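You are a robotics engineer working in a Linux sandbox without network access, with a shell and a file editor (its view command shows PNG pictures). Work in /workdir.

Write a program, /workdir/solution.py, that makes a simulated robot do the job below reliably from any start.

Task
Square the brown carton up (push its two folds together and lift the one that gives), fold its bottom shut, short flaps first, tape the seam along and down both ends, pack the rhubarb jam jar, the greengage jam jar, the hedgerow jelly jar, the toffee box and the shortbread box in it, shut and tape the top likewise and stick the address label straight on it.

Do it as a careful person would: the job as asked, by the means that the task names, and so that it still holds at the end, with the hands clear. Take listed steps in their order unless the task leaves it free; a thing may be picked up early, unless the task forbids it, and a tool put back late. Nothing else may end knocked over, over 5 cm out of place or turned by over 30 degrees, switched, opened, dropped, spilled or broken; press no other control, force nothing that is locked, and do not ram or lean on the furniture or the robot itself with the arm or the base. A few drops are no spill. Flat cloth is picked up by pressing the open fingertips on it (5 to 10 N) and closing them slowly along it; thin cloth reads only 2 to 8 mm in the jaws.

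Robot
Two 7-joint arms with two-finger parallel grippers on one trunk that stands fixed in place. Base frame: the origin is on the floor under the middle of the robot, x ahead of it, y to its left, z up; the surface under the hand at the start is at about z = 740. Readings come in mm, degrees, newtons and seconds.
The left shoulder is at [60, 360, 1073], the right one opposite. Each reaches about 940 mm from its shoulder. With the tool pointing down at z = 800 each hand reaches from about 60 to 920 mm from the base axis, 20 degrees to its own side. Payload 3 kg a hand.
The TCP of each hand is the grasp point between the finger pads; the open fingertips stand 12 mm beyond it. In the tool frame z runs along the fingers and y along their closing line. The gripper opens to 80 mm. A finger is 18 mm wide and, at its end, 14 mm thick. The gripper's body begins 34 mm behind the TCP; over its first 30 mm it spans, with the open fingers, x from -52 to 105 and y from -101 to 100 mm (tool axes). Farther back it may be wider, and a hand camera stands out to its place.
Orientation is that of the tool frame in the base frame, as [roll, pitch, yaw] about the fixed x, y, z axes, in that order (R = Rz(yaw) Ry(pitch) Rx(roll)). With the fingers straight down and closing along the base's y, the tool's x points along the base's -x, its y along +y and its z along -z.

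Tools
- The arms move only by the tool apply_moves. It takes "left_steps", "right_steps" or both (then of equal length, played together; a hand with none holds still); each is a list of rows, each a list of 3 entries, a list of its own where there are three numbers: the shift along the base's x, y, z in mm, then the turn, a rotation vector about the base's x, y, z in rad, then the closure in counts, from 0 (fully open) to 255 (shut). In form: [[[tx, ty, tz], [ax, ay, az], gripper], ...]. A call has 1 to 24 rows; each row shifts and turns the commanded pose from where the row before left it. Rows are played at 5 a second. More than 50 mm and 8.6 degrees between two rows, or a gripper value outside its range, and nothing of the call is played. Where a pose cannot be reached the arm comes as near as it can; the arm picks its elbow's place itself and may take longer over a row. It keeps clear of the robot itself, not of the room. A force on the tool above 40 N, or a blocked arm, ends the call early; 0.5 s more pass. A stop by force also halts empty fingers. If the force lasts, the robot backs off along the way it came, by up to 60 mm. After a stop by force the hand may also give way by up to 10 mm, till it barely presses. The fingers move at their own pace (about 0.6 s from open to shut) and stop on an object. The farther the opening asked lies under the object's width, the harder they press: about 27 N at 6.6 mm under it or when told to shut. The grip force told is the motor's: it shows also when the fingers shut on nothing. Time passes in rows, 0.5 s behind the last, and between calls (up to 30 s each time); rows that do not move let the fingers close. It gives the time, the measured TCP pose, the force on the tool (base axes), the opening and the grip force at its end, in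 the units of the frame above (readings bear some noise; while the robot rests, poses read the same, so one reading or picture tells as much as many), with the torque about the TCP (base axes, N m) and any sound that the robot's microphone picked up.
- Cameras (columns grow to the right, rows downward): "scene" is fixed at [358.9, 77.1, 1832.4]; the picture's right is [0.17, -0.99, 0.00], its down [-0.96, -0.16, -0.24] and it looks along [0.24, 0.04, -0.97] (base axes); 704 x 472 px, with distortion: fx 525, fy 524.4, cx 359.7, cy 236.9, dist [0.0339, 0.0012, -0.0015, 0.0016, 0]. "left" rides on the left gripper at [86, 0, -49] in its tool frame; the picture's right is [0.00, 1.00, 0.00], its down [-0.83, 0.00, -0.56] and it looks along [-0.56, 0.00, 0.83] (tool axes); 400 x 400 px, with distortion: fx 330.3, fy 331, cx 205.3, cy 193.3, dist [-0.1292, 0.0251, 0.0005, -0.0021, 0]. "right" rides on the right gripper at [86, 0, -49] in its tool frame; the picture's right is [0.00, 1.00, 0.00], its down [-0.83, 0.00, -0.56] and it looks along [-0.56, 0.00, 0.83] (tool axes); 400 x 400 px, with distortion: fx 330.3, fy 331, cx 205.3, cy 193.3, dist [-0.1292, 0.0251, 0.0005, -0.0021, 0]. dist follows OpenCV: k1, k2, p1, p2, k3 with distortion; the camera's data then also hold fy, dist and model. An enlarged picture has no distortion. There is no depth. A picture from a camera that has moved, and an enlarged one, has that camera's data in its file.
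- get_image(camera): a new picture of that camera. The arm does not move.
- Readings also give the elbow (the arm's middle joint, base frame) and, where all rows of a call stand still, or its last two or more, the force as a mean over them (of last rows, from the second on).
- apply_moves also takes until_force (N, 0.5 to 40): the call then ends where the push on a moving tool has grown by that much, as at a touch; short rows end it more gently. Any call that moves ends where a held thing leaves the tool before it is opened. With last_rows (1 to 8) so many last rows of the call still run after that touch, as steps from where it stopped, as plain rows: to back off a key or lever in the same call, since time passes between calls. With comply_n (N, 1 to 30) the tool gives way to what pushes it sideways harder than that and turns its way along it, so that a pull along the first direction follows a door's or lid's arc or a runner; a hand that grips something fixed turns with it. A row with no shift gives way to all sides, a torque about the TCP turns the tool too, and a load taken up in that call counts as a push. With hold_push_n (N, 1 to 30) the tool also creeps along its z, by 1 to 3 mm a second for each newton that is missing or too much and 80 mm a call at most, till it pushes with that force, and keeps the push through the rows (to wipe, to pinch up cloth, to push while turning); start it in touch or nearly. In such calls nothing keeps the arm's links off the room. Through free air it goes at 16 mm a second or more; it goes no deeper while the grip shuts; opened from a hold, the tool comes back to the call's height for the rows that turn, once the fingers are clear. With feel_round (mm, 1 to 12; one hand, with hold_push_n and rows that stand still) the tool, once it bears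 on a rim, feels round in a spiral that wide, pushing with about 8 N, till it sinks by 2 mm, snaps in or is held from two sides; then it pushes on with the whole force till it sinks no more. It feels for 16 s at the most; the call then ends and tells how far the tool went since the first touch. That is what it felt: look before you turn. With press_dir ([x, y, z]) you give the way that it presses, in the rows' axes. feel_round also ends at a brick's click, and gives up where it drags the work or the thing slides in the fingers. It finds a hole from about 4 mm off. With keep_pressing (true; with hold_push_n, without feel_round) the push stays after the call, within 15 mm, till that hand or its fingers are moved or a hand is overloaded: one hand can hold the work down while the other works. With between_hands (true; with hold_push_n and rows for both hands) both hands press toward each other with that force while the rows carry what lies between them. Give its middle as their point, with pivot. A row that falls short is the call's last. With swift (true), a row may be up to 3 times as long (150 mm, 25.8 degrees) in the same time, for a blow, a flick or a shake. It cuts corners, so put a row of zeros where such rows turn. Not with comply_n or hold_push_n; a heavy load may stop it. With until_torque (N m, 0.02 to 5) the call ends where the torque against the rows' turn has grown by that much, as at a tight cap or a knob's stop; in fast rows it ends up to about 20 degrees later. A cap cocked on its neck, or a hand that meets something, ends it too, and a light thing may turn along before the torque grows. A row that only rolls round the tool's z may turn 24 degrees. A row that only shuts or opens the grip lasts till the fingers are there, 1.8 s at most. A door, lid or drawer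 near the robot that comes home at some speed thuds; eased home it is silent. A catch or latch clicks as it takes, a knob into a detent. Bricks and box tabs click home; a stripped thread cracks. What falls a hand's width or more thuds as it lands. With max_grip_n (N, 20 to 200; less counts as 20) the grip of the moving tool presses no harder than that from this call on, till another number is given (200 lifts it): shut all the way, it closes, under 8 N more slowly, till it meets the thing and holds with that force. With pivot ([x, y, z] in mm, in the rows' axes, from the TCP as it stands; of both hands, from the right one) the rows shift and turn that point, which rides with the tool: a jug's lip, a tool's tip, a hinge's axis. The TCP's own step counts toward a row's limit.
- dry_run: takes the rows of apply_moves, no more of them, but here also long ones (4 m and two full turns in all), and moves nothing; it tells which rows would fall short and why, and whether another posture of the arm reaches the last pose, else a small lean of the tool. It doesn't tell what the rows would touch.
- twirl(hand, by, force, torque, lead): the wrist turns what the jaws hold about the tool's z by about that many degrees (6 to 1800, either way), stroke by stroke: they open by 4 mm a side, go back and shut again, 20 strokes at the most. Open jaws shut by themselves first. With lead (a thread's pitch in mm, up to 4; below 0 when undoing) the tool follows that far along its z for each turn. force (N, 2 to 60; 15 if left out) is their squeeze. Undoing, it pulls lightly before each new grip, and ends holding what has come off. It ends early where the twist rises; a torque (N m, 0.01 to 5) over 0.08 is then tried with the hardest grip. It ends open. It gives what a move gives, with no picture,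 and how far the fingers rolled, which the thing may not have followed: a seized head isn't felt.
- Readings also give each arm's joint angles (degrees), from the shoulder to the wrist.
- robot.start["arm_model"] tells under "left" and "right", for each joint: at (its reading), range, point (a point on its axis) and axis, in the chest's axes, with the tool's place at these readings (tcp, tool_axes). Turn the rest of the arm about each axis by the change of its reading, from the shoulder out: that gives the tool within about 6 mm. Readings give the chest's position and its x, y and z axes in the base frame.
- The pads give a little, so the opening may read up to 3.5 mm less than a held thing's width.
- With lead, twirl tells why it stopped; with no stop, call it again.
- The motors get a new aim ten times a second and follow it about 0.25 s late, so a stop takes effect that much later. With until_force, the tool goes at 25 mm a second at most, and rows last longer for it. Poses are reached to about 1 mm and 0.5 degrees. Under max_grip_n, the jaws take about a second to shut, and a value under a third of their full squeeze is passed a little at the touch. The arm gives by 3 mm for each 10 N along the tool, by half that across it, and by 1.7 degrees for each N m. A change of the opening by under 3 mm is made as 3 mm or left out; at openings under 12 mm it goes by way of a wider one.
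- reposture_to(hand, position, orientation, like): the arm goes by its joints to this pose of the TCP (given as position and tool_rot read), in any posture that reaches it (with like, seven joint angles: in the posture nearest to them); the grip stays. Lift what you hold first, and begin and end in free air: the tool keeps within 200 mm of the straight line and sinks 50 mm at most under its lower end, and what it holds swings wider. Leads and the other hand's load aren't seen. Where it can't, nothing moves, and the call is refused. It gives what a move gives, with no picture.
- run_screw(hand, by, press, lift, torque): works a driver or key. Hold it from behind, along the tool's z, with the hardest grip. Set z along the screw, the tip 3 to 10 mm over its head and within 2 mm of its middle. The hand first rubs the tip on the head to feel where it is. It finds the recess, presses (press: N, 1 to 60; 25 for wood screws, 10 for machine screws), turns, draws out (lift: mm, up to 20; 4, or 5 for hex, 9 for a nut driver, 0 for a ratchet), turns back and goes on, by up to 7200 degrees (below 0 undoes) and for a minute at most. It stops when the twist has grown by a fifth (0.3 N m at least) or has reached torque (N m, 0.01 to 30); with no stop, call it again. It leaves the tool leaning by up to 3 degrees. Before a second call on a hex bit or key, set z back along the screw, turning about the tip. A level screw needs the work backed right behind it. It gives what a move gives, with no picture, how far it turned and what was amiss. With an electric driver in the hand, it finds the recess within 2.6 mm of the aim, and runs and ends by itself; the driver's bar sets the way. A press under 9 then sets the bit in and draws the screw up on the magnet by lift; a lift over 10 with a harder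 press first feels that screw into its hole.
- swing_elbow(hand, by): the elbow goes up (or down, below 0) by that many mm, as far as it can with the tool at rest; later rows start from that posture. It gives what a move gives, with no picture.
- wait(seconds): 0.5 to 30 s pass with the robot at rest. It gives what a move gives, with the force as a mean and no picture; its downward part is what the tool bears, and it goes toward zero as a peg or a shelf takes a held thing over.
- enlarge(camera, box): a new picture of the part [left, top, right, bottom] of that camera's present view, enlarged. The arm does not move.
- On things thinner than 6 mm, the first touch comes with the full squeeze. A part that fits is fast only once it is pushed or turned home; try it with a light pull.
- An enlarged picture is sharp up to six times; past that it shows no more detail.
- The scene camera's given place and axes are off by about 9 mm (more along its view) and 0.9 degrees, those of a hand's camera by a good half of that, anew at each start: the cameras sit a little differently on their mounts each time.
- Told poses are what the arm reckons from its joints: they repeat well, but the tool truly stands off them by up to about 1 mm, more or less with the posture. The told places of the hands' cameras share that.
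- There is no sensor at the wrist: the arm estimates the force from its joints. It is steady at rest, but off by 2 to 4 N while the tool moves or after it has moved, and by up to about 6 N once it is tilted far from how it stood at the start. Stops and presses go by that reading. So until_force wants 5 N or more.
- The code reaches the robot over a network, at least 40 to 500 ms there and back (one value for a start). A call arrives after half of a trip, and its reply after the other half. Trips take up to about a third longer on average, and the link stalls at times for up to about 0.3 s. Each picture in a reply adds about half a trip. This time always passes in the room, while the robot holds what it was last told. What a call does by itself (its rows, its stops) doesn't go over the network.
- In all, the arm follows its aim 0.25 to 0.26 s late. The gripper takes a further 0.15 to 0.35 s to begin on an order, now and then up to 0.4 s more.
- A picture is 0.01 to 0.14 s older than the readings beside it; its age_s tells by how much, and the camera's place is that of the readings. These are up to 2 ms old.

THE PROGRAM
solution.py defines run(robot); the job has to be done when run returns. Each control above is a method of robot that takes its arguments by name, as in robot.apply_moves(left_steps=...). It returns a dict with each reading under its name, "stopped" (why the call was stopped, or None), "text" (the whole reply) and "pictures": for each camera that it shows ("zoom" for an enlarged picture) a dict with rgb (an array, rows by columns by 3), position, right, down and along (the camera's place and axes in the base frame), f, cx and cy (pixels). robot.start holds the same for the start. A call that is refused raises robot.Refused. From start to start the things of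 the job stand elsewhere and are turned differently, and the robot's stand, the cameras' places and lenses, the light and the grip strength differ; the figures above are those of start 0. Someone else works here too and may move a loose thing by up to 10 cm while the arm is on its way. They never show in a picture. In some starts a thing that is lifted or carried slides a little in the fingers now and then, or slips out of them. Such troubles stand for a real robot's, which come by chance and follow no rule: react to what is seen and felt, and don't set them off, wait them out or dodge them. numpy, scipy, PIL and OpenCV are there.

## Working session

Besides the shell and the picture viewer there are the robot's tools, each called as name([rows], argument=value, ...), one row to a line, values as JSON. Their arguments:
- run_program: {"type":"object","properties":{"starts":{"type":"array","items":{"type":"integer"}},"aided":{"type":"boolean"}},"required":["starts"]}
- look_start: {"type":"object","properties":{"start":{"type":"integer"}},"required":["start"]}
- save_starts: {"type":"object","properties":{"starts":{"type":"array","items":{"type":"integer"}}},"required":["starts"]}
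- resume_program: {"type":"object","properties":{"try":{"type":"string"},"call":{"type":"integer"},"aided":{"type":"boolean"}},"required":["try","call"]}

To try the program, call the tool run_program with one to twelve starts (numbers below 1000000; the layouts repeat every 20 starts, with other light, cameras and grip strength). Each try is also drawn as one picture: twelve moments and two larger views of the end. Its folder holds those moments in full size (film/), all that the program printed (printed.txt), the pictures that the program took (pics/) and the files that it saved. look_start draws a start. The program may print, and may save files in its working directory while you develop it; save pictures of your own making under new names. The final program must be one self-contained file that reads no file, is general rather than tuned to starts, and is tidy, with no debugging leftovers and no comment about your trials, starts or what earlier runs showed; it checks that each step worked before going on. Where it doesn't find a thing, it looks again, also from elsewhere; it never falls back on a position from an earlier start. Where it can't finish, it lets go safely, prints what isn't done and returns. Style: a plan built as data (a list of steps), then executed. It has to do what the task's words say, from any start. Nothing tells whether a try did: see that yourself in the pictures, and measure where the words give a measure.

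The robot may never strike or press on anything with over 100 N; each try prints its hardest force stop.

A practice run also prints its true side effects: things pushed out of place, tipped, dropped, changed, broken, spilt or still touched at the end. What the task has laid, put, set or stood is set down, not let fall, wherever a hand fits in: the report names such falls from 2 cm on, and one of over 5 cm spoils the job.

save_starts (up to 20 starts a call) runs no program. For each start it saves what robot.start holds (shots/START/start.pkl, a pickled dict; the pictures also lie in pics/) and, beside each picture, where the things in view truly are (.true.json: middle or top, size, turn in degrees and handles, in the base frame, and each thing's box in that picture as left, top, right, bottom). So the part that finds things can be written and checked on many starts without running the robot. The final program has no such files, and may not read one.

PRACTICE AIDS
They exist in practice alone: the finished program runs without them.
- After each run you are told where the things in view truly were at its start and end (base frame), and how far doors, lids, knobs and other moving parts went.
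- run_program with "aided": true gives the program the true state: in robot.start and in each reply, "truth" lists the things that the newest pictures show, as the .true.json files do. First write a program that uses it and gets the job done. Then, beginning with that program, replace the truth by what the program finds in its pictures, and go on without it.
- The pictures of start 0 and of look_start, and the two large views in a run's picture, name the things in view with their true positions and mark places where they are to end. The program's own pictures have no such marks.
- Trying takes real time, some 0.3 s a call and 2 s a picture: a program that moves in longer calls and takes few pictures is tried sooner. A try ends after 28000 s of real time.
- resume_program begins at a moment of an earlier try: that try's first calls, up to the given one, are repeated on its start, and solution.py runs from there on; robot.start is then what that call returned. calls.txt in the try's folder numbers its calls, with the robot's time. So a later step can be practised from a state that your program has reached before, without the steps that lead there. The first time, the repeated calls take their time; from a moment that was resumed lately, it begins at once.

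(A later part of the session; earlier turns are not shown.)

```bash
cd /workdir && cat src/30_vision.py src/50_find.py
```

```text
# ------------------------------------------------------------------ vision

# Ranges of log(red / green) and log(green / blue) after white balance, and the mix of the
# channels that drops at the thing's outline.
COLOURS = {"card": ((0.10, 0.29), (0.09, 0.44), (1, 0, -1)),
           "brown": ((0.10, 0.50), (0.09, 0.80), None),
           "ink": ((0.07, 0.80), (0.07, 1.00), (1, 0, -1)),
           "gold": ((0.00, 0.19), (0.30, 0.72), (0.4, 0.6, -1)),
           "yellow": ((0.08, 0.30), (0.66, 1.60), (0.4, 0.6, -1)),
           "blue": ((-0.70, -0.14), (-0.80, -0.26), (-1, 0, 1)),
           "red": ((0.33, 1.60), (-0.20, 0.20), (1, -1.8, 0.8)),
           "dark": ((-0.18, 0.01), (-0.22, -0.04), None),
           "white": ((-0.07, 0.07), (-0.09, 0.10), (0.3, 0.4, 0.3))}
CANVAS, MIDDLE = 440, 220.0


def white_balance(rgb):
    """Channel gains that make the table top, the largest bright and even patch, grey."""
    image = cv2.GaussianBlur(rgb.astype(np.float32), (0, 0), 1.5)
    level, kernel = image.min(2), np.ones((9, 9))
    even = cv2.morphologyEx(level, cv2.MORPH_GRADIENT, kernel) < 0.1 * level
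    bright = even & (level > np.percentile(level, 70))
    unclipped = bright & (image.max(2) < 245)
    grey = np.median(image[unclipped if unclipped.sum() > 2000 else bright], axis=0)
    return grey.mean() / grey


class View:
    """A hand camera's picture, freed of distortion, and where it was taken from."""

    def __init__(self, hand, picture, tool, opening, gains, mount_error):
        self.hand, self.focal, self.mount_error = hand, picture["f"], mount_error
        self.origin = picture["position"] - TABLE
        self.axes = np.column_stack([picture["right"], picture["down"], picture["along"]])
        lens = np.array([[picture["f"], 0, picture["cx"]], [0, picture["fy"], picture["cy"]], [0, 0, 1]])
        ideal = np.array([[self.focal, 0, MIDDLE], [0, self.focal, MIDDLE], [0, 0, 1]])
        u, v = cv2.initUndistortRectifyMap(lens, np.array(picture["dist"], float), None, ideal,
                                           (CANVAS, CANVAS), cv2.CV_32FC1)
        raw = cv2.remap(picture["rgb"].astype(np.float32), u, v, cv2.INTER_LINEAR, borderMode=cv2.BORDER_REPLICATE)
        self.glare = raw.max(2) > 247
        self.image = cv2.GaussianBlur(raw * np.float32(gains), (0, 0), 0.6)
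        self.level = self.image.mean(2) / np.percentile(self.image.mean(2), 85)
        rows, columns = picture["rgb"].shape[:2]
        self.clear = np.float32((u > 1) & (v > 1) & (u < columns - 2) & (v < rows - 2))
        self.clear[[0, -1]] = self.clear[:, [0, -1]] = 0
        for side in (1, -1):
            finger = np.vstack([lattice([-13, 13], [opening / 2 - 3, opening / 2 + 19], [15]),
                                lattice([-15, 15], [opening / 2 - 3, opening / 2 + 31], [-22, -34])])
            corners = self.project(finger * [1, side, 1] @ tool[1].T + tool[0])
            cv2.fillConvexPoly(self.clear, cv2.convexHull(np.int32(corners)), 0)
        self.masks = {}

    def project(self, points, error=None):
        error = self.mount_error[self.hand] if error is None else error
        seen = ((points - self.origin) @ self.axes - error[:3]) @ Rotation.from_rotvec(error[3:], True).as_matrix()
        return MIDDLE + self.focal * seen[..., :2] / np.maximum(seen[..., 2:], 1)

    def mask(self, colour):
        if colour not in self.masks:
            logs = np.log(cv2.GaussianBlur(self.image, (0, 0), 0.6) + 4)
            (a0, a1), (b0, b1), _ = COLOURS[colour]
            a, b = logs[..., 0] - logs[..., 1], logs[..., 1] - logs[..., 2]
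            mask = (a > a0) & (a < a1) & (b > b0) & (b < b1)
            if colour == "gold":
                mask |= self.gleam(mask | (self.glare & (b > 0.1)))
            if colour == "white":
                mask = mask & (self.level > 0.5) | self.glare
            if colour == "dark":
                mask &= self.level < 0.62
            self.masks[colour] = np.float32(mask)
        return self.masks[colour]

    def gleam(self, gold):
        """Glare on the lids: small overexposed patches that are mostly ringed with gold."""
        count, labels = cv2.connectedComponents(np.uint8(self.glare))
        rims = cv2.dilate(np.float32(labels), np.ones((5, 5))).astype(int) * ~self.glare
        ringed = np.bincount(rims[gold], minlength=count) > 0.4 * np.bincount(rims.ravel(), minlength=count)
        ringed[0] = False
        return cv2.morphologyEx(np.uint8(ringed[labels] | gold), cv2.MORPH_CLOSE, np.ones((3, 3))) > 0


def pick(image, pixels):
    """Values of an image at the nearest pixels; those outside read as its edge."""
    index = np.clip(np.rint(pixels).astype(int), 0, CANVAS - 1)
    return image[index[..., 1], index[..., 0]]


def share(views, colour, points):
    """The part of the points (last axis but one) that shows the colour, and the part in sight."""
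    hits = seen = 0
    for view in views:
        pixels = view.project(points)
        clear = pick(view.clear, pixels)
        hits, seen = hits + clear * pick(view.mask(colour), pixels), seen + clear
    in_sight = (seen > 0).sum(-1)
    return (hits / np.maximum(seen, 1)).sum(-1) / np.maximum(in_sight, 0.7 * points.shape[-2]), in_sight / points.shape[-2]


def search(views, shape, spots, yaws=None):
    """The place, out of these spots and yaws, where the shape matches best, and its score."""
    best = (-np.inf, None)
    shifts = np.column_stack([spots, np.zeros(len(spots))])[:, None]
    for yaw in shape.yaws if yaws is None else yaws:
        on = share(views, shape.colour, world((0, 0, yaw), shape.on) + shifts)[0]
        likely = np.argsort(-on)[:200]
        score = on[likely] - 0.6 * share(views, shape.colour, world((0, 0, yaw), shape.off) + shifts[likely])[0]
        if score.max(initial=-np.inf) > best[0]:
            best = (score.max(), np.append(spots[likely[score.argmax()]], yaw))
    return best[1], best[0]


def around(centre, reach, step):
    return lattice(span(-reach, reach, step), span(-reach, reach, step)) + np.asarray(centre)[:2]


def silhouette(view, solids, error=None):
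    cover = np.zeros((CANVAS, CANVAS), np.uint8)
    for solid in solids:
        pixels = np.clip(view.project(solid, error), -3000, 3000)
        cv2.fillConvexPoly(cover, cv2.convexHull(np.int32(np.rint(pixels * 16))), 1, shift=4)
    return cover


def card_coverage(views, solids):
    """The pixels of card that the solids cover, less those that are no card, not even in deep shadow."""
    return sum((silhouette(view, solids) * view.clear
                * (view.mask("card") - (1 - view.mask("brown")) * (view.level > 0.25))).sum() for view in views)


def outline(view, solids, rim, error):
    """Points on the outline of the solids, as mixes of two corners, with outward image normals."""
    corners, first, found = np.vstack(solids), 0, []
    for solid in solids:
        own = np.clip(view.project(solid, error), -3000, 3000)
        hull = cv2.convexHull(np.float32(own), returnPoints=False).ravel()
        for i, j in zip(hull, np.roll(hull, 1)):
            edge = own[j] - own[i]
            length = np.linalg.norm(edge)
            if min(solid[i, 2], solid[j, 2]) >= solid[:, 2].min() + rim and length > 1:
                normal = np.array([edge[1], -edge[0]]) / length
                normal *= np.sign(normal @ (own[i] - own.mean(0)))
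                count = max(1, int(length / 5))
                found += [(first + i, first + j, (k + 0.5) / count, *normal) for k in range(count)]
        first += len(solid)
    found = np.array(found).reshape(-1, 5)
    mix = np.zeros((len(found), len(corners)))
    for column, weight in ((0, 1 - found[:, 2]), (1, found[:, 2])):
        mix[np.arange(len(found)), found[:, column].astype(int)] = weight
    normals, spots = found[:, 3:], view.project(mix @ corners, error)
    keep = (pick(silhouette(view, solids, error), spots + 2.5 * normals) == 0) & (pick(view.clear, spots) > 0)
    return mix[keep], spots[keep], normals[keep]


def edge_offsets(view, colour, spots, normals, reach):
    """How far along each normal the colour ends (NaN where it does not), in pixels."""
    steps = np.arange(-reach - 3, reach + 3.25, 0.5)
    probes = np.float32(spots[:, None] + steps[:, None] * normals[:, None])

    def profile(image):
        return cv2.remap(image, probes[..., 0], probes[..., 1], cv2.INTER_LINEAR)

    signal = profile(view.image @ np.float32(COLOURS[colour][2]))
    mask, clear = profile(view.mask(colour)), profile(view.clear)
    drop = signal[:, 4:-8] - signal[:, 8:-4]
    valid = (mask[:, :-12] > 0.5) & (clear[:, :-12] * clear[:, 12:] > 0.99) & (drop > 5)
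    if colour != "white":
        valid &= mask[:, 12:] < 0.5
    offsets = steps[6:-6]
    peak = (drop * valid * (1 - 0.5 * (offsets / reach) ** 2)).argmax(1)
    near = np.abs(offsets - offsets[peak][:, None]) <= 1.5
    weight = near * np.maximum(drop - 0.5 * drop[np.arange(len(peak)), peak][:, None], 0)
    return np.where(valid.any(1), (weight * offsets).sum(1) / (weight.sum(1) + 1e-9), np.nan)


def fit(views, shape, guess, spread, reaches=(10, 5, 2.5), calibrate=False):
    """Lay the shape's outline on the edges in the pictures.

    The parameters are a place and what else the shape takes; with calibrate, the cameras'
    mounting errors follow. Returns them and, for each view, the matched part of the outline.
    """
    size = len(guess)
    prior, spread = np.array(guess, float), np.array(spread, float)
    if calibrate:
        prior, spread = np.r_[prior, np.zeros(12)], np.r_[spread, np.tile([5, 5, 10, 0.6, 0.6, 0.6], 2)]

    def solids(values):
        return [world(values, solid) for solid in shape.solids(*values[3:size])]

    def error(view, values):
        return values[size:].reshape(2, 6)[HANDS.index(view.hand)] if calibrate else None

    def misses(values, matches):
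        corners = np.vstack(solids(values))
        return [((view.project(mix @ corners, error(view, values)) - edges) * normals).sum(1)
                for view, mix, edges, normals, _ in matches]

    values = prior.copy()
    for reach in reaches:
        matches = []
        for view in views:
            mix, spots, normals = outline(view, solids(values), shape.rim, error(view, values))
            offsets = edge_offsets(view, shape.colour, spots, normals, reach) if len(spots) else np.zeros(0)
            hit = ~np.isnan(offsets)
            matches.append((view, mix[hit], (spots + offsets[:, None] * normals)[hit], normals[hit], len(spots)))
        scale = reach / 5
        values = least_squares(lambda v: np.concatenate(misses(v, matches) + [0.3 * (v - prior) / spread]),
                               values, bounds=(prior - 3 * spread, prior + 3 * spread), x_scale=spread,
                               loss="cauchy", f_scale=scale, max_nfev=25).x
    return values, np.array([(np.abs(miss) < 1.5).sum() / max(match[4], 8)
                             for miss, match in zip(misses(values, matches), matches)])


def table_edges(views):
    """The x of the table's front edge and the y of its left edge: where the pale top meets the floor."""
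    xs, ys = span(160, 760, 4), span(-320, 720, 4)
    pale = 0
    for view in views:
        top = cv2.morphologyEx(view.mask("white"), cv2.MORPH_OPEN, np.ones((7, 7)))
        pale = np.maximum(pale, pick(top * view.clear, view.project(lattice(xs, ys, [0]))))
    pale = pale.reshape(len(xs), len(ys))
    rows = np.flatnonzero(np.convolve(pale.mean(1) > 0.15, np.ones(8), "valid") == 8)
    if not len(rows):
        return None
    columns = np.flatnonzero(np.convolve(pale[rows[0]:].mean(0) > 0.3, np.ones(4), "valid") == 4)
    return (xs[rows[0]], ys[columns[-1] + 3]) if len(columns) else None


# ------------------------------------------------------------------ finding the things

# A thing in a hand: the pose in which it was taken, and the place that is kept for it.
Held = namedtuple("Held", "hand pose place")


class Job:
    """What is known about the table and the things on it."""

    def __init__(self, robot):
        self.arms = Arms(robot)
        self.views = []                     # the latest pictures of the whole table or of the carton
        self.front = self.left_edge = None
        self.carton = self.gun = self.label = self.leaflet = None
        self.goods = {}                     # name: place, for the goods that are still on the table
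        self.squaring_spot = self.taping_spot = None
        self.packing = False                # whether the carton stands open with its flaps spread
        self.gun_home = None
        self.anchor = None                  # the pose in which the left hand keeps the flaps shut
        self.held = None


def require(condition, complaint):
    if not condition:
        raise Trouble(complaint)


def apart(a, b):
    return np.linalg.norm(np.asarray(a)[..., :2] - np.asarray(b)[..., :2], axis=-1)


def near(a, b, distance, angle):
    return apart(a, b) < distance and abs(wrap(a[2] - b[2], 180)) < angle


def table_spots(job, right, left, step):
    """Spots on the table, between these distances from its left edge."""
    return lattice(span(job.front + 10, job.front + 560, step), span(job.left_edge - right, job.left_edge - left, step))


def overlook(job, spread):
    """Four pictures from high over the table, with the cameras this far to either side."""
    views = []
    for slope, x, z in ((13, 360, 660), (30, 440, 590)):
        job.arms.travel(300, **{hand: camera_pose([x, SIDE[hand] * spread, z], 0, slope, 0) for hand in HANDS})
        views += [job.arms.look(hand) for hand in HANDS]
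    return views


def survey(job, attempt):
    """Find the table's edges and, roughly, the flat carton."""
    job.views += overlook(job, (250, 320, 200)[attempt])
    edges = table_edges(job.views)
    require(edges, "the table is not in sight")
    job.front, job.left_edge = edges
    job.carton, score = search(job.views, flat_carton(), table_spots(job, 750, 200, 12))
    require(score > 0.6, "the flat carton is not in sight")


def calibrate(job, attempt):
    """Find how the hand cameras sit on their mounts, from several views of the flat carton."""
    arms, views = job.arms, []
    wide = {hand: Pose(np.array([450.0, SIDE[hand] * 450, 410]), down(), OPEN) for hand in HANDS}
    for hand in HANDS:
        arms.reposture(hand, wide[hand])
    for hand in HANDS:
        for azimuth, slope in ((0, 19), (-90, 22), (70, 9)):
            pose = camera_pose(world(job.carton, 5 * Z), SIDE[hand] * (azimuth - 20 * attempt), slope, 380 / cos(slope))
            arms.travel(330, **{hand: pose})
            views.append(arms.look(hand))
        arms.travel(330, **{hand: wide[hand]})
    guess = search(views, flat_carton(), around(job.carton, 120, 10))[0]
    values, quality = fit(views + job.views, flat_carton(), guess, [30, 30, 10], (16, 10, 5, 2.5, 2.5), calibrate=True)
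    job.carton = values[:3]
    require(quality[:len(views)].min() > 0.5, "the carton's outline does not match in all views")
    arms.mount_error.update(zip(HANDS, values[3:].reshape(2, 6)))


def find_things(job, attempt):
    """Find the other things in the survey's pictures and choose where to work on the carton."""
    if attempt:
        job.views += overlook(job, (250, 330, 190)[attempt])

    def find(name, shape, spots):
        place, score = search(job.views, shape, spots)
        require(score > 0.5, f"the {name} is not in sight")
        return place

    job.gun = find("tape gun", tape_gun(), table_spots(job, 950, 550, 10))
    guess = find("label", label_feeder(), table_spots(job, 975, 800, 8))
    job.label = fit(job.views, address_label(FEEDER), guess, [15, 15, 6])[0]
    job.leaflet = find("leaflet", leaflet(), table_spots(job, 750, 200, 8) + [200, 0])
    spots = table_spots(job, 700, 10, 7)
    for good in GOODS[::-1]:
        job.goods[good.name] = find(good.name, good.shape, spots)
        spots = spots[apart(spots, job.goods[good.name]) > 48]
    y = job.gun[1] + 424
    job.squaring_spot = np.array([np.clip(job.front + 165, 500, 600), y - 80, 0])
    job.taping_spot = np.array([max(np.clip(job.leaflet[0] - 245, 500, 540), job.front + 114),
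                                max(min(y + 25, 110), job.gun[1] + 300), 0])


def vantages(hand, target, slope, distance):
    """Reachable camera poses from three sides of the target, the handiest first."""
    poses = [camera_pose(target, SIDE[hand] * azimuth, slope, distance) for azimuth in (-30, -120, 45, -75, -170, 5)]
    return [pose for pose in poses if reachable(hand, pose)][:3]


def pinpoint(job, hand, name, shape, last, free=lambda spots: spots):
    """Find a loose thing near its last place: first from where the hand is, then from higher up."""
    views = []
    for pose in [None] + vantages(hand, world(last, 40 * Z), 25, 430):
        if pose:
            job.arms.travel(280, **{hand: pose})
        views.append(job.arms.look(hand))
        near = np.add(last[2], [yaw for yaw in shape.yaws if abs(yaw) < 15])
        for spots, yaws in ((around(last, 24, 3), near), (around(last, 220 if pose else 120, 6), shape.yaws)):
            guess, score = search(views[-1:], shape, free(spots), yaws)
            if score > 0.45:
                place, quality = fit(views[-1:], shape, guess, [10, 10, 8 if len(shape.yaws) > 1 else 0.01])
                if quality[0] > 0.45:
                    return place, views[-1]
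    raise Trouble(f"the {name} is not to be found")


def locate_carton(job, *shapes, hands=HANDS, proper=lambda: True, complaint="the carton is not as it should be"):
    """Find the carton in one of these shapes near its last place, from more sides till it looks proper.

    Returns the extra parameters of the shape that matches best.
    """
    arms, job.views = job.arms, []
    target = world(job.carton, Z * np.vstack(shapes[0].solids(*shapes[0].extras))[:, 2].max() / 2)

    def fits(shape):
        found = search(job.views, shape, around(job.carton, 112, 8), job.carton[2] + shape.yaws)[0]
        spread = [15, 15, 6] + [12] * len(shape.extras)
        return [fit(job.views, shape, [*guess, *shape.extras], spread, (16, 10, 5, 2.5)) for guess in (job.carton, found)]

    arms.move(**{hand: [raised(arms.aim[hand], 2 * target[2] + 110)] for hand in hands})
    for azimuth in (65, 105, 35):
        for hand in hands:
            arms.reposture(hand, camera_pose(target, -SIDE[hand] * azimuth, 44, 480))
            arms.grip(hand, OPEN)
            job.views.append(arms.look(hand))
        if len(job.views) > 1:
            values, quality = max(itertools.chain(*map(fits, shapes)), key=lambda result: result[1].mean())
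            if quality.mean() > 0.25 + 0.12 * len(hands):
                job.carton = values[:3]
                if proper():
                    return values[3:]
    raise Trouble(complaint)
```

```bash
cd /workdir && cat src/55_goods.py
```

```text
# ------------------------------------------------------------------ the goods

GRIP_DEPTH = 7                              # how far under its top a good is taken
FLOOR = 7                                   # the carton's floor over the table
SPREAD_FLAPS = (-28, -28, -84, -84)

# Styles of grasp: the hand's tilt and, on a box, its skew to the sides, the end toward which it is taken and its roll.
STRAIGHT = [(0, 0, 0, 0)]
TILTED = lattice((0, 15, -15, 25, -25), [0], [0], [0])
AWKWARD = lattice((0, 15, -15, 25, -25, 35, -35), (0, 15, -15, 30, -30), (0, 1, -1), [0])
ROLLED = lattice((0, 15, -15, 25, -25), [0], (0, 1, -1), (20, -20))


def rim(good):
    return ring(good.half, [good.height]) if good.tint else border(good.half, good.width / 2, good.height, 8)


def on_table(job, but=None):
    return [good for good in GOODS if good.name in job.goods and good is not but]


def later(good):
    """The goods that are packed after this one."""
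    return GOODS[GOODS.index(good) + 1:]


def slot_place(job, good):
    return np.array([*world(job.carton, [*good.slot, 0])[:2], job.carton[2]])


def obstacles(job, goods, packing=False, margin=15, sag=0):
    """Points on the leaflet, on those of the goods that are on the table and, for packing, on the open carton.

    margin is kept round the leaflet; sag is the angle by which a finger may press the long flaps down.
    """
    half = 210 + margin
    up, across = lattice(span(0, 300, 15), span(-half, half, 15)).T
    points = [world(job.leaflet, np.column_stack([up * cos(63) - margin, across, up * sin(63)])),
              world(job.leaflet, lattice(span(130, 200, 15), [-half, half], span(0, 270, 15)))]
    points += [world(job.goods[good.name], rim(good)) for good in goods if good.name in job.goods]
    if packing or job.packing:
        x, reach, side = lattice(span(-120, 120, 15), span(0, FLAP, 20), (1, -1)).T
        flaps = np.column_stack([x, side * (85 + reach * cos(sag)), 112 - reach * sin(sag)])
        parts = [flaps, border(120, 85, 50), border(120, 85, 112), lattice([-158, 158], span(-82, 82, 15), [175])]
        points.append(world(job.carton if job.packing else job.taping_spot, np.vstack(parts)))
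    return np.vstack(points)


def holding(good, place, yaw, tilt=0, skew=0, end=0, roll=0):
    """The pose of the hand round a good at a place."""
    off_middle = end * (good.half - 12) if end else good.offset
    return Pose(world(place, Z * (good.height - GRIP_DEPTH)) + off_middle * down(yaw)[:, 0],
                down(yaw + skew) @ turn(Y, tilt) @ turn(X, roll), good.width + 18 + 0.7 * abs(skew + roll))


def grasps(good, place, points, styles=TILTED, room=3):
    """All reachable grasps of a good at a place that keep this room to the points."""
    yaws = span(-180, 75, 15) if good.tint else place[2] + np.array([0, 180])
    poses = [holding(good, place, yaw, *style) for yaw in yaws for style in styles if not (good.tint and any(style[1:]))]
    return [pose for pose in poses if reachable("left", pose, room) and reachable("left", backed(pose, 105), room)
            and clearance(pose, points) > room]


def choose_grasp(job, good, liked=-45):
    """A grasp that is as straight as may be, roomy and near the liked yaw, or None."""
    for styles, *leeway in ((TILTED, 15), (TILTED, 5), (TILTED, -5), (AWKWARD, 5), (AWKWARD, -5), (AWKWARD, -20),
                            (ROLLED, 5, 58)):
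        points = obstacles(job, on_table(job, good), False, *leeway)
        poses = grasps(good, job.goods[good.name], points, styles)
        if poses:
            return max(poses, key=lambda grasp: min(clearance(grasp, points), 12) - 400 * grasp.R[2, 2] - grasp.opening
                       - abs(heading("left", grasp) - liked) / 200)
    return None


def carry(job, goal, points, load=None):
    """Take the left hand to the goal at the lowest height that leaves room all the way."""
    for height in span(80 if load else 140, 380, 15):
        way = job.arms.route("left", goal, height)[:3]
        poses = [Pose(a.p + (b.p - a.p) * k, (a if k < 0.5 else b).R, OPEN)
                 for a, b in zip(way, way[1:]) for k in span(0, 1, 1 / 16)]
        if min(clearance(pose, points, load) for pose in poses) > 14:
            break
    job.arms.travel(height, left=goal)


def sight(job, good):
    """Find a good near its last place, but not where another one stands or is packed; returns the picture."""
    taken = np.array([[job.goods.get(other.name, slot_place(job, other))] for other in GOODS if other is not good])
    job.goods[good.name], view = pinpoint(job, "left", good.name, good.shape, job.goods[good.name],
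                                          lambda spots: spots[(apart(spots, taken) > 38).all(0)])
    return view


def review_goods(job):
    """Find all goods on the table again, since one may have fallen or been moved."""
    for good in on_table(job):
        sight(job, good)


def inspect(job, good, liked=-45):
    """Hover over a good till it is seen under the hand; returns the grasp and the picture."""
    for _ in range(4):
        last, grasp = job.goods[good.name], choose_grasp(job, good, liked)
        require(grasp, f"there is no room to take the {good.name}")
        carry(job, backed(grasp, 105), obstacles(job, GOODS))
        view = sight(job, good)
        if near(job.goods[good.name], last, 15, 15):
            return choose_grasp(job, good, heading("left", grasp)) or grasp, view
    raise Trouble(f"the {good.name} does not stay in its place")


def jam_tint(view, place):
    """The colour of a jar's side just under its lid, as log(red / green) and log(green / blue)."""
    toward = view.origin[:2] - place[:2]
    angles, z = lattice(np.degrees(np.arctan2(toward[1], toward[0])) + span(-40, 40, 10), [40, 44, 48]).T
    pixels = view.project(world([*place[:2], 0], np.column_stack([25 * cos(angles), 25 * sin(angles), z])))
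    logs = np.log(pick(view.image, pixels) + 4)
    return np.median(logs[:, :2] - logs[:, 1:], axis=0)


def name_goods(job, attempt):
    """Look at each good from close by and tell the jars apart by their jam."""
    job.arms.reposture("right", aside("right"))
    if attempt:
        review_goods(job)
    views = {good.name: inspect(job, good)[1] for good in GOODS}
    jars = [good for good in GOODS if good.tint]
    seen = [(job.goods[good.name], jam_tint(views[good.name], job.goods[good.name])) for good in jars]
    best = min(itertools.permutations(seen),
               key=lambda order: sum(np.sum((tint - good.tint) ** 2) for good, (_, tint) in zip(jars, order)))
    job.goods.update({good.name: place for good, (place, _) in zip(jars, best)})


def take(job, good, grasp):
    """Close the left hand on a good."""
    arms = job.arms
    carry(job, backed(grasp, 45), obstacles(job, GOODS))
    try:
        arms.drive("left", [grasp], until_force=12)
        require(good.width - 8 < arms.grip("left", SHUT) < grasp.opening - 12, f"the {good.name} is not between the fingers")
    except Trouble:
        arms.drive("left", [opened(arms.aim["left"], grasp.opening), backed(grasp, 105)], step=15)
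        raise
    job.held = Held("left", grasp, job.goods[good.name])


def bring(job, good, goal):
    """Carry the held good to the goal."""
    load = np.hypot(good.half + apart(job.held.pose.p, job.held.place), good.width / 2), good.height - GRIP_DEPTH
    carry(job, goal, obstacles(job, on_table(job, good)), load)
    if job.arms.measured("left").opening < good.width - 8:
        raise Slipped(f"the {good.name} has slipped out")


def in_the_way(job, points, margin=0):
    """Whether any of the points (last axis but one) lies where the carton or a hand is yet to pass low."""
    zones = [(job.taping_spot, 190, 150), (job.taping_spot, 125, 215)]
    if not job.packing:
        zones += [(job.taping_spot, 80, 245), (job.squaring_spot, 165, 215), (job.squaring_spot, 112, 318), (job.squaring_spot, 30, 355)]
        zones += [(job.carton + (job.squaring_spot - job.carton) * k, TUBE + 10, 205) for k in span(0, 1, 0.2)]
    busy = False
    for place, half, left in zones:
        seen = local(place, points)
        busy |= (np.abs(seen[..., 0]) < half + margin) & (seen[..., 1] < left + margin)
    return busy.any(-1)


def handy(job, good):
    """Whether a good can be taken straight from above when its turn comes."""
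    return bool(grasps(good, job.goods[good.name], obstacles(job, later(good), packing=True), STRAIGHT))


def must_move(job, good):
    return not handy(job, good) or not job.packing and in_the_way(job, world(job.goods[good.name], rim(good)))


def parking_place(job, good, grasp):
    """The nearest free place that leaves every good a grasp for its turn, and the pose to set this one down."""
    here, others = job.goods[good.name], on_table(job, good)
    staying = [other for other in others if not must_move(job, other)]
    needs = [grasps(other, job.goods[other.name], obstacles(job, staying))
             or grasps(other, job.goods[other.name], obstacles(job, staying, margin=-5), AWKWARD)
             for other in others if other not in staying]
    needs += [grasps(other, job.goods[other.name],
                     obstacles(job, [one for one in later(other) if one is not good], packing=True), STRAIGHT)
              for other in staying if good in later(other)]
    now, then = obstacles(job, others), obstacles(job, later(good), packing=True)
    spots = lattice(span(job.front + 20, 880, 6), span(job.left_edge - 620, job.left_edge - 20, 6), [0])
    neighbours, places = cKDTree(now[:, :2]), []
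    unrolled = Pose(grasp.p - here * [1, 1, 0], frame(grasp.R[2, 0] * grasp.R[:, 0] - Z, x=grasp.R[:, 0]), grasp.opening)
    for yaw in [here[2]] if good.tint else [here[2], 0, 90]:
        rims = spots[:, None] + world((0, 0, yaw), rim(good))
        free = ((rims[..., 0] > job.front).all(1) & (rims[..., 1] < job.left_edge).all(1)
                & ~in_the_way(job, rims, 5) & (neighbours.query(rims[..., :2])[0].min(1) > 14))
        places += [spot + [0, 0, yaw] for spot in spots[free]]
    for place in sorted(places, key=lambda place: apart(place, here)):
        if (all(any(clearance(pose, world(place, rim(good))) > 8 for pose in need) for need in needs if need)
                and grasps(good, place, then, STRAIGHT, 8)):
            for twist in (0, 45, -45, 90, -90, 135, -135, 180) if good.tint else place[2] - here[2] + span(0, 180, 180):
                goal = at((*place[:2], twist), unrolled)
                if reachable("left", goal) and reachable("left", raised(goal, 150)) and clearance(goal, now) > 6:
                    return place, opened(goal, SHUT)
    raise Trouble(f"there is no free place for the {good.name}")


def set_aside(job, good, grasp, perch=0):
    """Move a good that stands this high over the table to a parking place."""
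    arms = job.arms
    place, goal = parking_place(job, good, moved(grasp, -perch * Z))
    take(job, good, grasp)
    bring(job, good, moved(goal, 20 * Z))
    arms.set_down("left", moved(goal, Z / 2))
    job.goods[good.name], job.held = place, None
    arms.grip("left", grasp.opening)
    arms.drive("left", [backed(arms.aim["left"], 60)], step=20)
    inspect(job, good, heading("left", goal))


def make_room(job, attempt, goods=GOODS):
    """Set goods aside till none of these stands where the carton and the hands will go, or is hard to take."""
    if attempt:
        review_goods(job)
    for _ in range(3 * len(GOODS)):
        waiting = np.array([job.goods[good.name] for good in goods if must_move(job, good)])
        if not len(waiting):
            return
        distance = {good.name: apart(waiting, job.goods[good.name]).min() for good in on_table(job)}
        free = [good for good in on_table(job) if distance[good.name] < 160 and choose_grasp(job, good)]
        require(free, "there is no room to take the goods")
        good = min(free, key=lambda good: (distance[good.name], -job.goods[good.name][1]))
        set_aside(job, good, inspect(job, good)[0])
    raise Trouble("the goods do not stay out of the way")


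def take_off_carton(job, good):
    """If a good has fallen on the left flap or on the packed goods, set it back on the table."""
    views, spots = [], around(beside(job.carton, 60), 120, 5)
    for pose in vantages("left", world(job.carton, [0, 70, 140]), 20, 330):
        job.arms.travel(300, left=pose)
        views.append(job.arms.look("left"))
    guess, score, perch = max(((*search(views, perched(good.shape, perch), spots), perch) for perch in span(60, 110, 10)),
                              key=lambda found: found[1])
    if score > 0.7:
        *place, perch = fit(views, perched(good.shape, perch), [*guess, perch], [10, 10, 0.01 if good.tint else 8, 10])[0]
        job.goods[good.name] = np.array(place)
        poses = grasps(good._replace(height=good.height + perch), place, obstacles(job, on_table(job, good)))
        require(poses, f"there is no room to take the {good.name}")
        set_aside(job, good, min(poses, key=lambda pose: pose.R[2, 2] + abs(heading("left", pose) + 45) / 1e4), perch)


def pack(job, attempt, good):
    """Set a good down in its slot, with the hand's camera toward the middle of the carton."""
    arms = job.arms
    if attempt and apart(job.goods[good.name], job.carton) < 260:
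        take_off_carton(job, good)
    make_room(job, attempt, [good])
    if attempt:
        locate_carton(job, standing_carton(UPRIGHT, SPREAD_FLAPS), hands=["left"])
    yaw = job.carton[2] - (180 if good.slot[0] < 0 else 0)
    grasp = inspect(job, good, yaw)[0]
    require(handy(job, good), f"the {good.name} stands where it is hard to take")
    take(job, good, grasp)
    goal = opened(holding(good, slot_place(job, good), yaw), SHUT)
    bring(job, good, raised(goal, 200))
    with contextlib.suppress(Slipped):
        arms.drive("left", [raised(goal, 135)], step=20)
        arms.drive("left", [raised(goal, 72)], until_force=15)
    del job.goods[good.name]
    job.held = None
    arms.grip("left", good.width + 5)
    arms.drive("left", [raised(arms.aim["left"], 245)], step=20)
    arms.grip("left", OPEN)


def check_packed(job, attempt, good):
    """The good's top has to show in its slot."""
    slot = slot_place(job, good)
    if attempt:
        job.arms.travel(245, left=camera_pose(world(slot, 60 * Z), -60 * attempt, 10, 300))
    score = search([job.arms.look("left")], perched(good.shape, FLOOR), around(slot, 15 + 6 * attempt, 3), [slot[2]])[1]
    require(score > 0.3, f"the {good.name} is not in its slot")
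```

```bash
cd /workdir && cat src/60_carton.py; cat tools/lg.sh tools/sm.sh; ls runs | tail -20
```

```text
# ------------------------------------------------------------------ shaping and turning the carton

CREASE_TIME = 30                            # how long a fold is held so that it takes a set
FOLD_FORCE = 32                             # how hard the flat carton's folds are pushed together
ARM_STIFFNESS = 2.4                         # sideways, in N per mm


def slide_carton(job, attempt):
    """Drag the flat carton under the fingertips of both hands to where both folds can be reached."""
    arms = job.arms

    def pad(side, press):
        return Pose(np.array([0, 125 * side, 23.2 - 1.2 * side - press]), down(-90 * side), OPEN)

    for _ in range(4):
        locate_carton(job, flat_carton())
        job.carton[2] = wrap(job.carton[2], 180)
        if near(job.carton, job.squaring_spot, 10, 3):
            return
        arms.travel(200, job.carton, **{hand: pad(SIDE[hand], -25) for hand in HANDS})
        arms.both(job.carton, pad, [4.5], step=7, rest=2)
        off_the_gun = job.carton + [0, np.clip(job.squaring_spot[1] - job.carton[1], 0, 25), 0]
        places = [off_the_gun + (job.squaring_spot - off_the_gun) * k for k in span(0, 1, 0.25)]
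        arms.move((0, 0, 0), *([at(place, pad(SIDE[hand], 4.5)) for place in places] for hand in HANDS), step=10, sweep=2)
        job.carton = job.squaring_spot.copy()
    raise Trouble("the flat carton does not slide to its spot")


def fence(y, z, lean=0):
    """The left fingertips, spread along the fold, with their inner edge at y, z."""
    R = frame([0, -sin(lean), -cos(lean)], x=Y)
    return Pose([0, y, z] - R @ [-9, 0, 12], R, 55)


def hook(y, z, lean=11):
    """The right hand's outer fingertip at y, z; the inner one rides on top of the carton."""
    R = turn(X, lean) @ down()
    return Pose([0, y, z] - R @ [0, -40, 12], R, OPEN)


def on_folds(side, angle, squeeze):
    """The left hand at the lower left fold, or the right one at the upper right fold, as the walls rise."""
    squeeze -= CARD * sin(angle)
    lean = np.interp(angle, [25, 80], [0, 35])
    if side > 0:
        return fence(115 - squeeze, 1 + 18 * sin(lean), lean)
    return hook(-115 - 160 * cos(angle) + squeeze, 160 * sin(angle) - 1.9)


def break_open(job, wall):
    """Push the flat carton's two folds together and lift the right one as it gives; returns the walls' angle."""
    arms, angles = job.arms, (2, 3, 4, 6, 8, 10, 13, 16, 20, 25, 30, 36)

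    def pinch():
        return (arms.force("left")[1] - arms.force("right")[1]) / 2

    def lifting(side, angle):
        return on_folds(side, angle, depth * np.interp(angle, [10, 16, 30], [1, 0.55, 0.22]))

    arms.travel(200, wall, left=fence(127, 100), right=hook(-287, 100))
    arms.move(wall, [fence(123, 30), fence(123, 3.5)], [hook(-284, 30), hook(-284, 6.2)], step=10, until_force=15)
    arms.move(wall, [fence(123, 1), fence(106, 1)], [hook(-284, 3.7), hook(-266, 3.7)], step=5, rest=3)
    require(pinch() > 10, "the fingers have missed the folds")
    depth = 9 + (FOLD_FORCE - pinch()) / ARM_STIFFNESS
    for _ in range(6):
        arms.both(wall, lifting, (2, 2, *angles), step=10, rest=3)
        if pinch() < 13:
            return angles[-1]
        arms.both(wall, lifting, angles[::-1], step=10)
    raise Trouble("neither fold gives")


def raise_walls(job, wall, angle):
    """With both hands at the folds, bring the short walls up to square and leave the right hand pressing on top."""
    arms = job.arms
    arms.both(wall, lambda side, angle: on_folds(side, angle, 3), np.linspace(angle, 86, 8), step=10)
    clear = moved(on_folds(1, 86, 3), 10 * Z)
    arms.drive("left", [clear], wall, step=5)
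    job.carton = np.array([wall[0], job.squaring_spot[1], wall[2]])
    arms.move(job.carton, [clear], [on_folds(-1, 86, 3)], step=8)
    arms.drive("right", [hook(-OUTER_L - 160 * cos(89), 146)], job.carton, step=4)
    arms.drive("left", [fence(135, 30, 35), fence(175, 140, 35), fence(260, 260)], job.carton)


def overbend(job):
    """Drag the upper wall well past square, let the folds set there and bring it back."""
    def on_top(angle, gap):
        return hook(5 - OUTER_L - 160 * cos(angle), 7 + 160 * sin(angle) + gap, 0)

    arms = job.arms
    arms.drive("right", [on_top(angle, np.interp(angle, [100, 125], [-5, -2])) for angle in span(93, 129, 6)],
               job.carton, step=8, sweep=2)
    arms.wait(CREASE_TIME)
    arms.drive("right", [on_top(angle, -1) for angle in span(129, 80, 7)] + [on_top(80, 15)], job.carton, step=8)


def wall_angle(job):
    """Find the lying carton and tell how far its short walls stand up."""
    return locate_carton(job, *map(lying_tube, (82, 58, 34, 5)))[0]


def square_up(job, attempt):
    """Open the flat or half collapsed carton and set its folds square."""
    arms, angle = job.arms, 0
    if attempt:
        arms.move(**{hand: [moved(arms.aim[hand], 25 * SIDE[hand] * Y)] for hand in HANDS}, step=6)
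        angle = wall_angle(job)
    if angle < 18:
        if attempt:
            job.carton = beside(job.carton, -80)
            slide_carton(job, 0)
        wall = beside(job.carton, 80)
        angle = break_open(job, wall)
    else:
        wall = job.carton
        arms.travel(260, wall, **{hand: moved(on_folds(SIDE[hand], angle, -15), 60 * Z) for hand in HANDS})
        arms.both(wall, lambda side, squeeze: on_folds(side, angle, squeeze), [-15], step=8)
    raise_walls(job, wall, angle)
    overbend(job)
    angle = wall_angle(job)
    require(angle > 76, "the carton does not stay square")
    job.carton = beside(job.carton, -0.7 * HALF_W * cos(angle))


def turn_over(job, sweep, outside, squeeze, opening, offset, leans, reach):
    """Squeeze the carton between the fingertips of both hands, turn it about y and set it down.

    outside is half its size between the hands, offset the height of the touch over the turning
    axis, and reach its extent from that axis: ahead, below and above.
    """
    arms = job.arms

    def press(side, state):
        angle, half, lift = state
        rolled, lean = turn(Y, angle), np.interp(angle, [0, sweep], leans)
        height = reach[0] * abs(sin(angle)) + max(reach[1] * cos(angle), -reach[2] * cos(angle))
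        closing = side * rolled @ X
        R = turn(closing, -lean) @ frame(-side * Y, y=closing)
        touch = Z * (height + lift) + rolled @ [0, side * (half + 9 * abs(sin(lean))), offset]
        return Pose(touch - 12 * R[:, 2], R, opening)

    ready = {hand: Pose(np.array([0, SIDE[hand] * (outside + 80), 320.0]), down(-90 * SIDE[hand]), opening)
             for hand in HANDS}
    arms.travel(320, job.carton, **ready)
    wide, tight = outside + 16, outside - squeeze
    arms.both(job.carton, press, [(0, wide + 10, 130), (0, wide, 20)])
    arms.both(job.carton, press, [(0, wide, 0), (0, tight, 0)], step=5, rest=3)
    arms.both(job.carton, press, [(0, tight, 15)], step=5, rest=1)
    arms.both(job.carton, press, [(angle, tight, 15) for angle in span(15, sweep, 15)])
    arms.both(job.carton, press, [(sweep, tight, 0)], step=5, rest=2)
    arms.both(job.carton, press, [(sweep, outside + 4, 0), (sweep, outside + 6, 20)], step=8)
    arms.both(job.carton, press, [(sweep, wide, 60), (sweep, wide + 25, 170)])
    arms.move(job.carton, *([opened(ready[hand], OPEN)] for hand in HANDS))


def expect_flaps(job, hinge, angles, complaint, tolerance=20, hands=HANDS):
    """Find the standing carton and check that its flaps stand at about these angles."""
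    shape = standing_carton(hinge, angles)

    def match(flap, change):
        solids = shape.solids(*(angles + change * np.eye(4)[flap]))
        return card_coverage(job.views, [world(job.carton, solid) for solid in solids]) - 6 * abs(change)

    def proper():
        changes = [max(span(-120, 120, 5), key=lambda change: match(flap, change)) for flap in range(4)]
        return np.abs(np.minimum(np.add(angles, changes), 90) - angles).max() <= tolerance

    locate_carton(job, shape, hands=hands, proper=proper, complaint=complaint)


def stand_bottom_up(job, attempt):
    """Stand the open tube on its far end, so that the bottom flaps point up."""
    if attempt:
        locate_carton(job, lying_tube(85))
    turn_over(job, 90, OUTER_L, 4.5, 50, 35, (-10, 0), (TUBE, OUTER_W, OUTER_W))
    job.carton[2] += 90
    expect_flaps(job, BOTTOM_UP, (0, 0, 0, 0), "the carton does not stand open on its end")


def on_flap(out, half, hinge, angle, reach, face=1):
    """A point on a flap's outer (1) or inner (-1) face, and the normal of that face."""
    normal = face * (out * cos(angle) + Z * sin(angle))
    return out * half + Z * hinge + reach * (Z * cos(angle) - out * sin(angle)) + normal * CARD / 2, normal


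def flap_pose(out, half, hinge, angle, reach, lean, face=1, shift=0):
    """Both fingertips on a flap, spread along its hinge, the hand leaning outward."""
    point, normal = on_flap(out, half, hinge, angle, reach, face)
    along = np.cross(Z, out)
    R = turn(along, lean) @ frame(-Z, x=out)
    return Pose(point + along * shift + normal * 9 * abs(normal @ R[:, 0]) - 12 * R[:, 2], R, OPEN)


def fold_short_bottom_flaps(job, attempt):
    """Both hands bend the short flaps far in at once, so that the light carton stays put."""
    arms = job.arms

    def pushing(side, angle):
        R = turn(Y, 10 * side) @ down(-90)
        point = on_flap(side * X, HALF_L, BOTTOM_UP - SHORT_DROP, angle, 48)[0] - 30 * Y
        return Pose(point - R @ [0, -54 * side, 12], R, OPEN)

    arms.travel(330, job.carton, **{hand: moved(pushing(SIDE[hand], -15), 70 * Z) for hand in HANDS})
    arms.both(job.carton, pushing, [-15, *span(0, 130, 13)], step=10)
    arms.wait(CREASE_TIME)
    arms.both(job.carton, pushing, [110, 90, 70, 50], step=10)
    expect_flaps(job, BOTTOM_UP, (85, 85, 0, 0), "the short bottom flaps do not stay folded")


def swing_carton(job, attempt):
    """Take the carton by one long flap and slide it round till the seam runs away from the robot."""
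    arms = job.arms
    pinch = Pose(np.array([0, -HALF_W, BOTTOM_UP + 66]), down(-180), 40)
    arms.travel(360, left=at(job.carton, moved(pinch, 60 * Z)), right=aside("right"))
    arms.drive("left", [pinch], job.carton, until_force=10)
    require(arms.grip("left", SHUT) < 8, "the flap is not between the fingers")
    places = [job.carton + (job.taping_spot - job.carton) * k for k in span(0, 1, 1 / 8)]
    arms.drive("left", [at(place, opened(pinch, SHUT)) for place in places], step=15, sweep=4)
    arms.grip("left", 40)
    job.carton = job.taping_spot.copy()
    expect_flaps(job, BOTTOM_UP, (85, 85, 0, 0), "the flaps have sprung open")
    require(near(job.carton, job.taping_spot, 12, 5), "the carton is not on its spot")


def astride(height, x=-85, opening=50):
    """The left fingertips on both long flaps, one on either side of the seam, the camera toward the nearer end."""
    return Pose(np.array([x, 0, height + 12.0]), down(0 if x < 0 else -180), opening)


def hold_shut(job, hinge, step):
    """Press the left hand astride the seam, or press again where it already stands."""
    arms = job.arms
    job.anchor = job.anchor or at(job.carton, astride(hinge - 5.5))
    arms.drive("left", [job.anchor], step=step, rest=2)
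    require(arms.force("left")[2] > 5 and arms.measured("left").p[2] < hinge + 22, "the long flaps do not lie shut")


def fold_long_bottom_flaps(job, attempt):
    """Crease both long flaps down over the short ones and keep them shut with the left hand."""
    arms = job.arms

    def pushing(side, angle):
        return flap_pose(side * Y, HALF_W, BOTTOM_UP, angle, 58, 27)

    arms.travel(340, job.carton, **{hand: moved(pushing(SIDE[hand], -20), 70 * Z) for hand in HANDS})
    arms.both(job.carton, pushing, [-20, *span(0, 88, 15)], step=10)
    arms.wait(CREASE_TIME)
    arms.both(job.carton, pushing, [70, 50, 30], step=10)
    arms.move(job.carton, [moved(pushing(1, 30), [0, 30, 70])], [moved(pushing(-1, 30), [0, -60, 70])])
    arms.travel(BOTTOM_UP + 110, job.carton, left=astride(BOTTOM_UP + 65),
                right=Pose(np.array([0, -300, 330.0]), down(70), OPEN))
    hold_shut(job, BOTTOM_UP, 6)


def turn_upright(job, attempt):
    turn_over(job, 180, OUTER_W, 6.5, OPEN, -28, (-12, 12), (OUTER_L, TUBE, 53))
    expect_flaps(job, UPRIGHT, (0, 0, 0, 0), "the carton does not stand upright and open")


def spread_flaps(job, attempt):
    """Bend all four top flaps outward, two opposite ones at a time, to make room for the hand."""
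    arms = job.arms

    def long(side, angle):
        return flap_pose(side * Y, HALF_W, UPRIGHT, angle, 60, np.interp(-angle, [90, 141], [8, 15]), face=-1)

    def short(side, angle):
        return flap_pose(side * X, HALF_L, UPRIGHT - SHORT_DROP, angle, 60, 3 if side > 0 else 8, face=-1)

    arms.travel(260, job.carton, **{hand: moved(long(SIDE[hand], 12), 60 * Z) for hand in HANDS})
    arms.both(job.carton, long, [12, *span(0, -141, 14)], step=12)
    arms.wait(CREASE_TIME)
    arms.both(job.carton, long, [-120, -100, -80, -60], step=12)
    arms.travel(280, job.carton, left=Pose(np.array([135, 140, 280.0]), down(-135), OPEN),
                right=Pose(np.array([-115, -140, 280.0]), down(45), OPEN))
    arms.move(job.carton, *([moved(short(SIDE[hand], 15), 110 * Z), moved(short(SIDE[hand], 15), 30 * Z)]
                            for hand in HANDS))
    arms.both(job.carton, short, [*span(15, -60, 15), -40, -20, 0], step=12)
    arms.travel(280, job.carton, left=Pose(np.array([70, 200, 300.0]), down(-100), OPEN),
                right=Pose(np.array([-90, -200, 300.0]), down(45), OPEN))
    expect_flaps(job, UPRIGHT, SPREAD_FLAPS, "the top flaps do not stay spread", 15)
    arms.reposture("right", aside("right"))
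    job.packing = True


def fold_short_top_flaps(job, attempt):
    """The left hand hooks each short flap in; the weight of the goods keeps the carton in place."""
    arms = job.arms
    expect_flaps(job, UPRIGHT, SPREAD_FLAPS, "the top flaps are not as they were left", 25)
    for out in (X, -X):
        def hooking(angle):
            point = on_flap(out, HALF_L, UPRIGHT - SHORT_DROP, angle, np.interp(angle, [0, 60, 108], [68, 58, 42]))[0]
            return Pose(point - out * np.interp(angle, [85, 95], [40, 54]) + 12 * Z, down(-90), OPEN)

        arms.travel(240, job.carton, left=moved(hooking(-44), 50 * Z), right=Pose(np.array([-60, -330, 300.0]), down(80), OPEN))
        arms.drive("left", [hooking(angle) for angle in (-44, *span(-30, 90, 15), 100, 110)], job.carton, step=12)
        arms.wait(CREASE_TIME)
        arms.drive("left", [hooking(angle) for angle in (90, 70, 50)], job.carton, step=20)
    expect_flaps(job, UPRIGHT, (65, 65, -84, -84), "the short top flaps do not stay folded")


def fold_long_top_flaps(job, attempt):
    """Fold the right flap over the held short ones, then the left flap, and keep both shut with the left hand."""
    arms, carton = job.arms, job.carton

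    def lifting(side, angle):
        lean = np.interp(angle, [-80, -20], [45, 30] if side > 0 else [40, 50])
        return flap_pose(side * Y, HALF_W, UPRIGHT, angle, np.interp(angle, [-60, 0], [68, 58]), lean, shift=-40 * side)

    def under(side):
        start = lifting(side, -99)
        return [moved(start, [0, 28 * side, 110]), moved(start, [0, 28 * side, 0]), start]

    def closing(angle):
        point = on_flap(Y, HALF_W, UPRIGHT, angle, np.interp(angle, [45, 90], [55, 42]))[0]
        return Pose(point + [-85, -40, 12], down(), OPEN)

    hold = Pose(np.array([0, 45, UPRIGHT + 7.5]), down(-90), OPEN)
    arms.travel(240, carton, left=moved(hold, 50 * Z), right=under(-1)[0])
    arms.move(carton, [hold], under(-1)[1:2], step=10, rest=2)
    arms.drive("right", [lifting(-1, angle) for angle in (-99, *span(-90, 60, 15))], carton, step=12)
    arms.move(carton, [moved(hold, [0, 20, 64]), *under(1)], [lifting(-1, angle) for angle in (60, 75, 94)], step=20)
    arms.drive("left", [lifting(1, angle) for angle in span(-90, 90, 15)], carton, step=12)
    arms.drive("left", [*(lifting(1, angle) for angle in (60, 30, 0)), moved(lifting(1, 0), [0, 60, 40]),
                        moved(closing(0), [0, 100, 45]), moved(closing(0), 45 * Z), closing(0)], carton, step=20)
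    arms.drive("left", [closing(angle) for angle in span(0, 90, 15)], carton, step=10, rest=2)
    arms.grip("left", 50)
    hold_shut(job, UPRIGHT, 3)
    arms.drive("right", [moved(lifting(-1, 90), [0, -30, 80]), Pose(np.array([-30, -300, 310.0]), down(90), OPEN)], carton)


#!/bin/bash
# lg.sh RUN FROMSTEP [TOSTEP] [width]
awk -v a="$2" -v b="${3:-99}" '/^== /{on=($2>=a && $2<=b)} on' /workdir/runs/$1*/log.txt | grep -v locate_carton | uniq | sed -E "$([ -z "$Q" ] && echo 's/ q[-0-9,]+//g;') s/ appl//; s/ [BLR]w(8[5-9]|9[0-5])//g; s/ [BFLR]b(89|90|91)//g; s/ goods .*//; s/fold_//; s/_flaps//; s/ +/ /g" | cut -c1-${4:-190}
#!/bin/bash
# summary of runs
for d in /workdir/runs/$1*; do echo "$(basename $d): $(tail -n 400 $d/log.txt | grep '^==' | tail -1)"; grep -E "^==|^!!|snap|thud|crack" $d/log.txt | awk '/^==/{s=$2;next} /^!!/{print "  ["s"]",substr($0,4,90);next} {match($0,/heard[^]]*/); h=substr($0,RSTART+7,RLENGTH-8); if(!(h=="snap" && $2~/tape_seam/)) print "  ["s"]",$1,$2,h}'; done
077_start68
078_start60
078_start62
078_start63
078_start64
078_start70
078_start73
078_start77
078_start78
079_start60
080_start60
081_start60
082_start81
082_start82
082_start83
082_start84
082_start93
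082_start97
082_start98
082_start99
```

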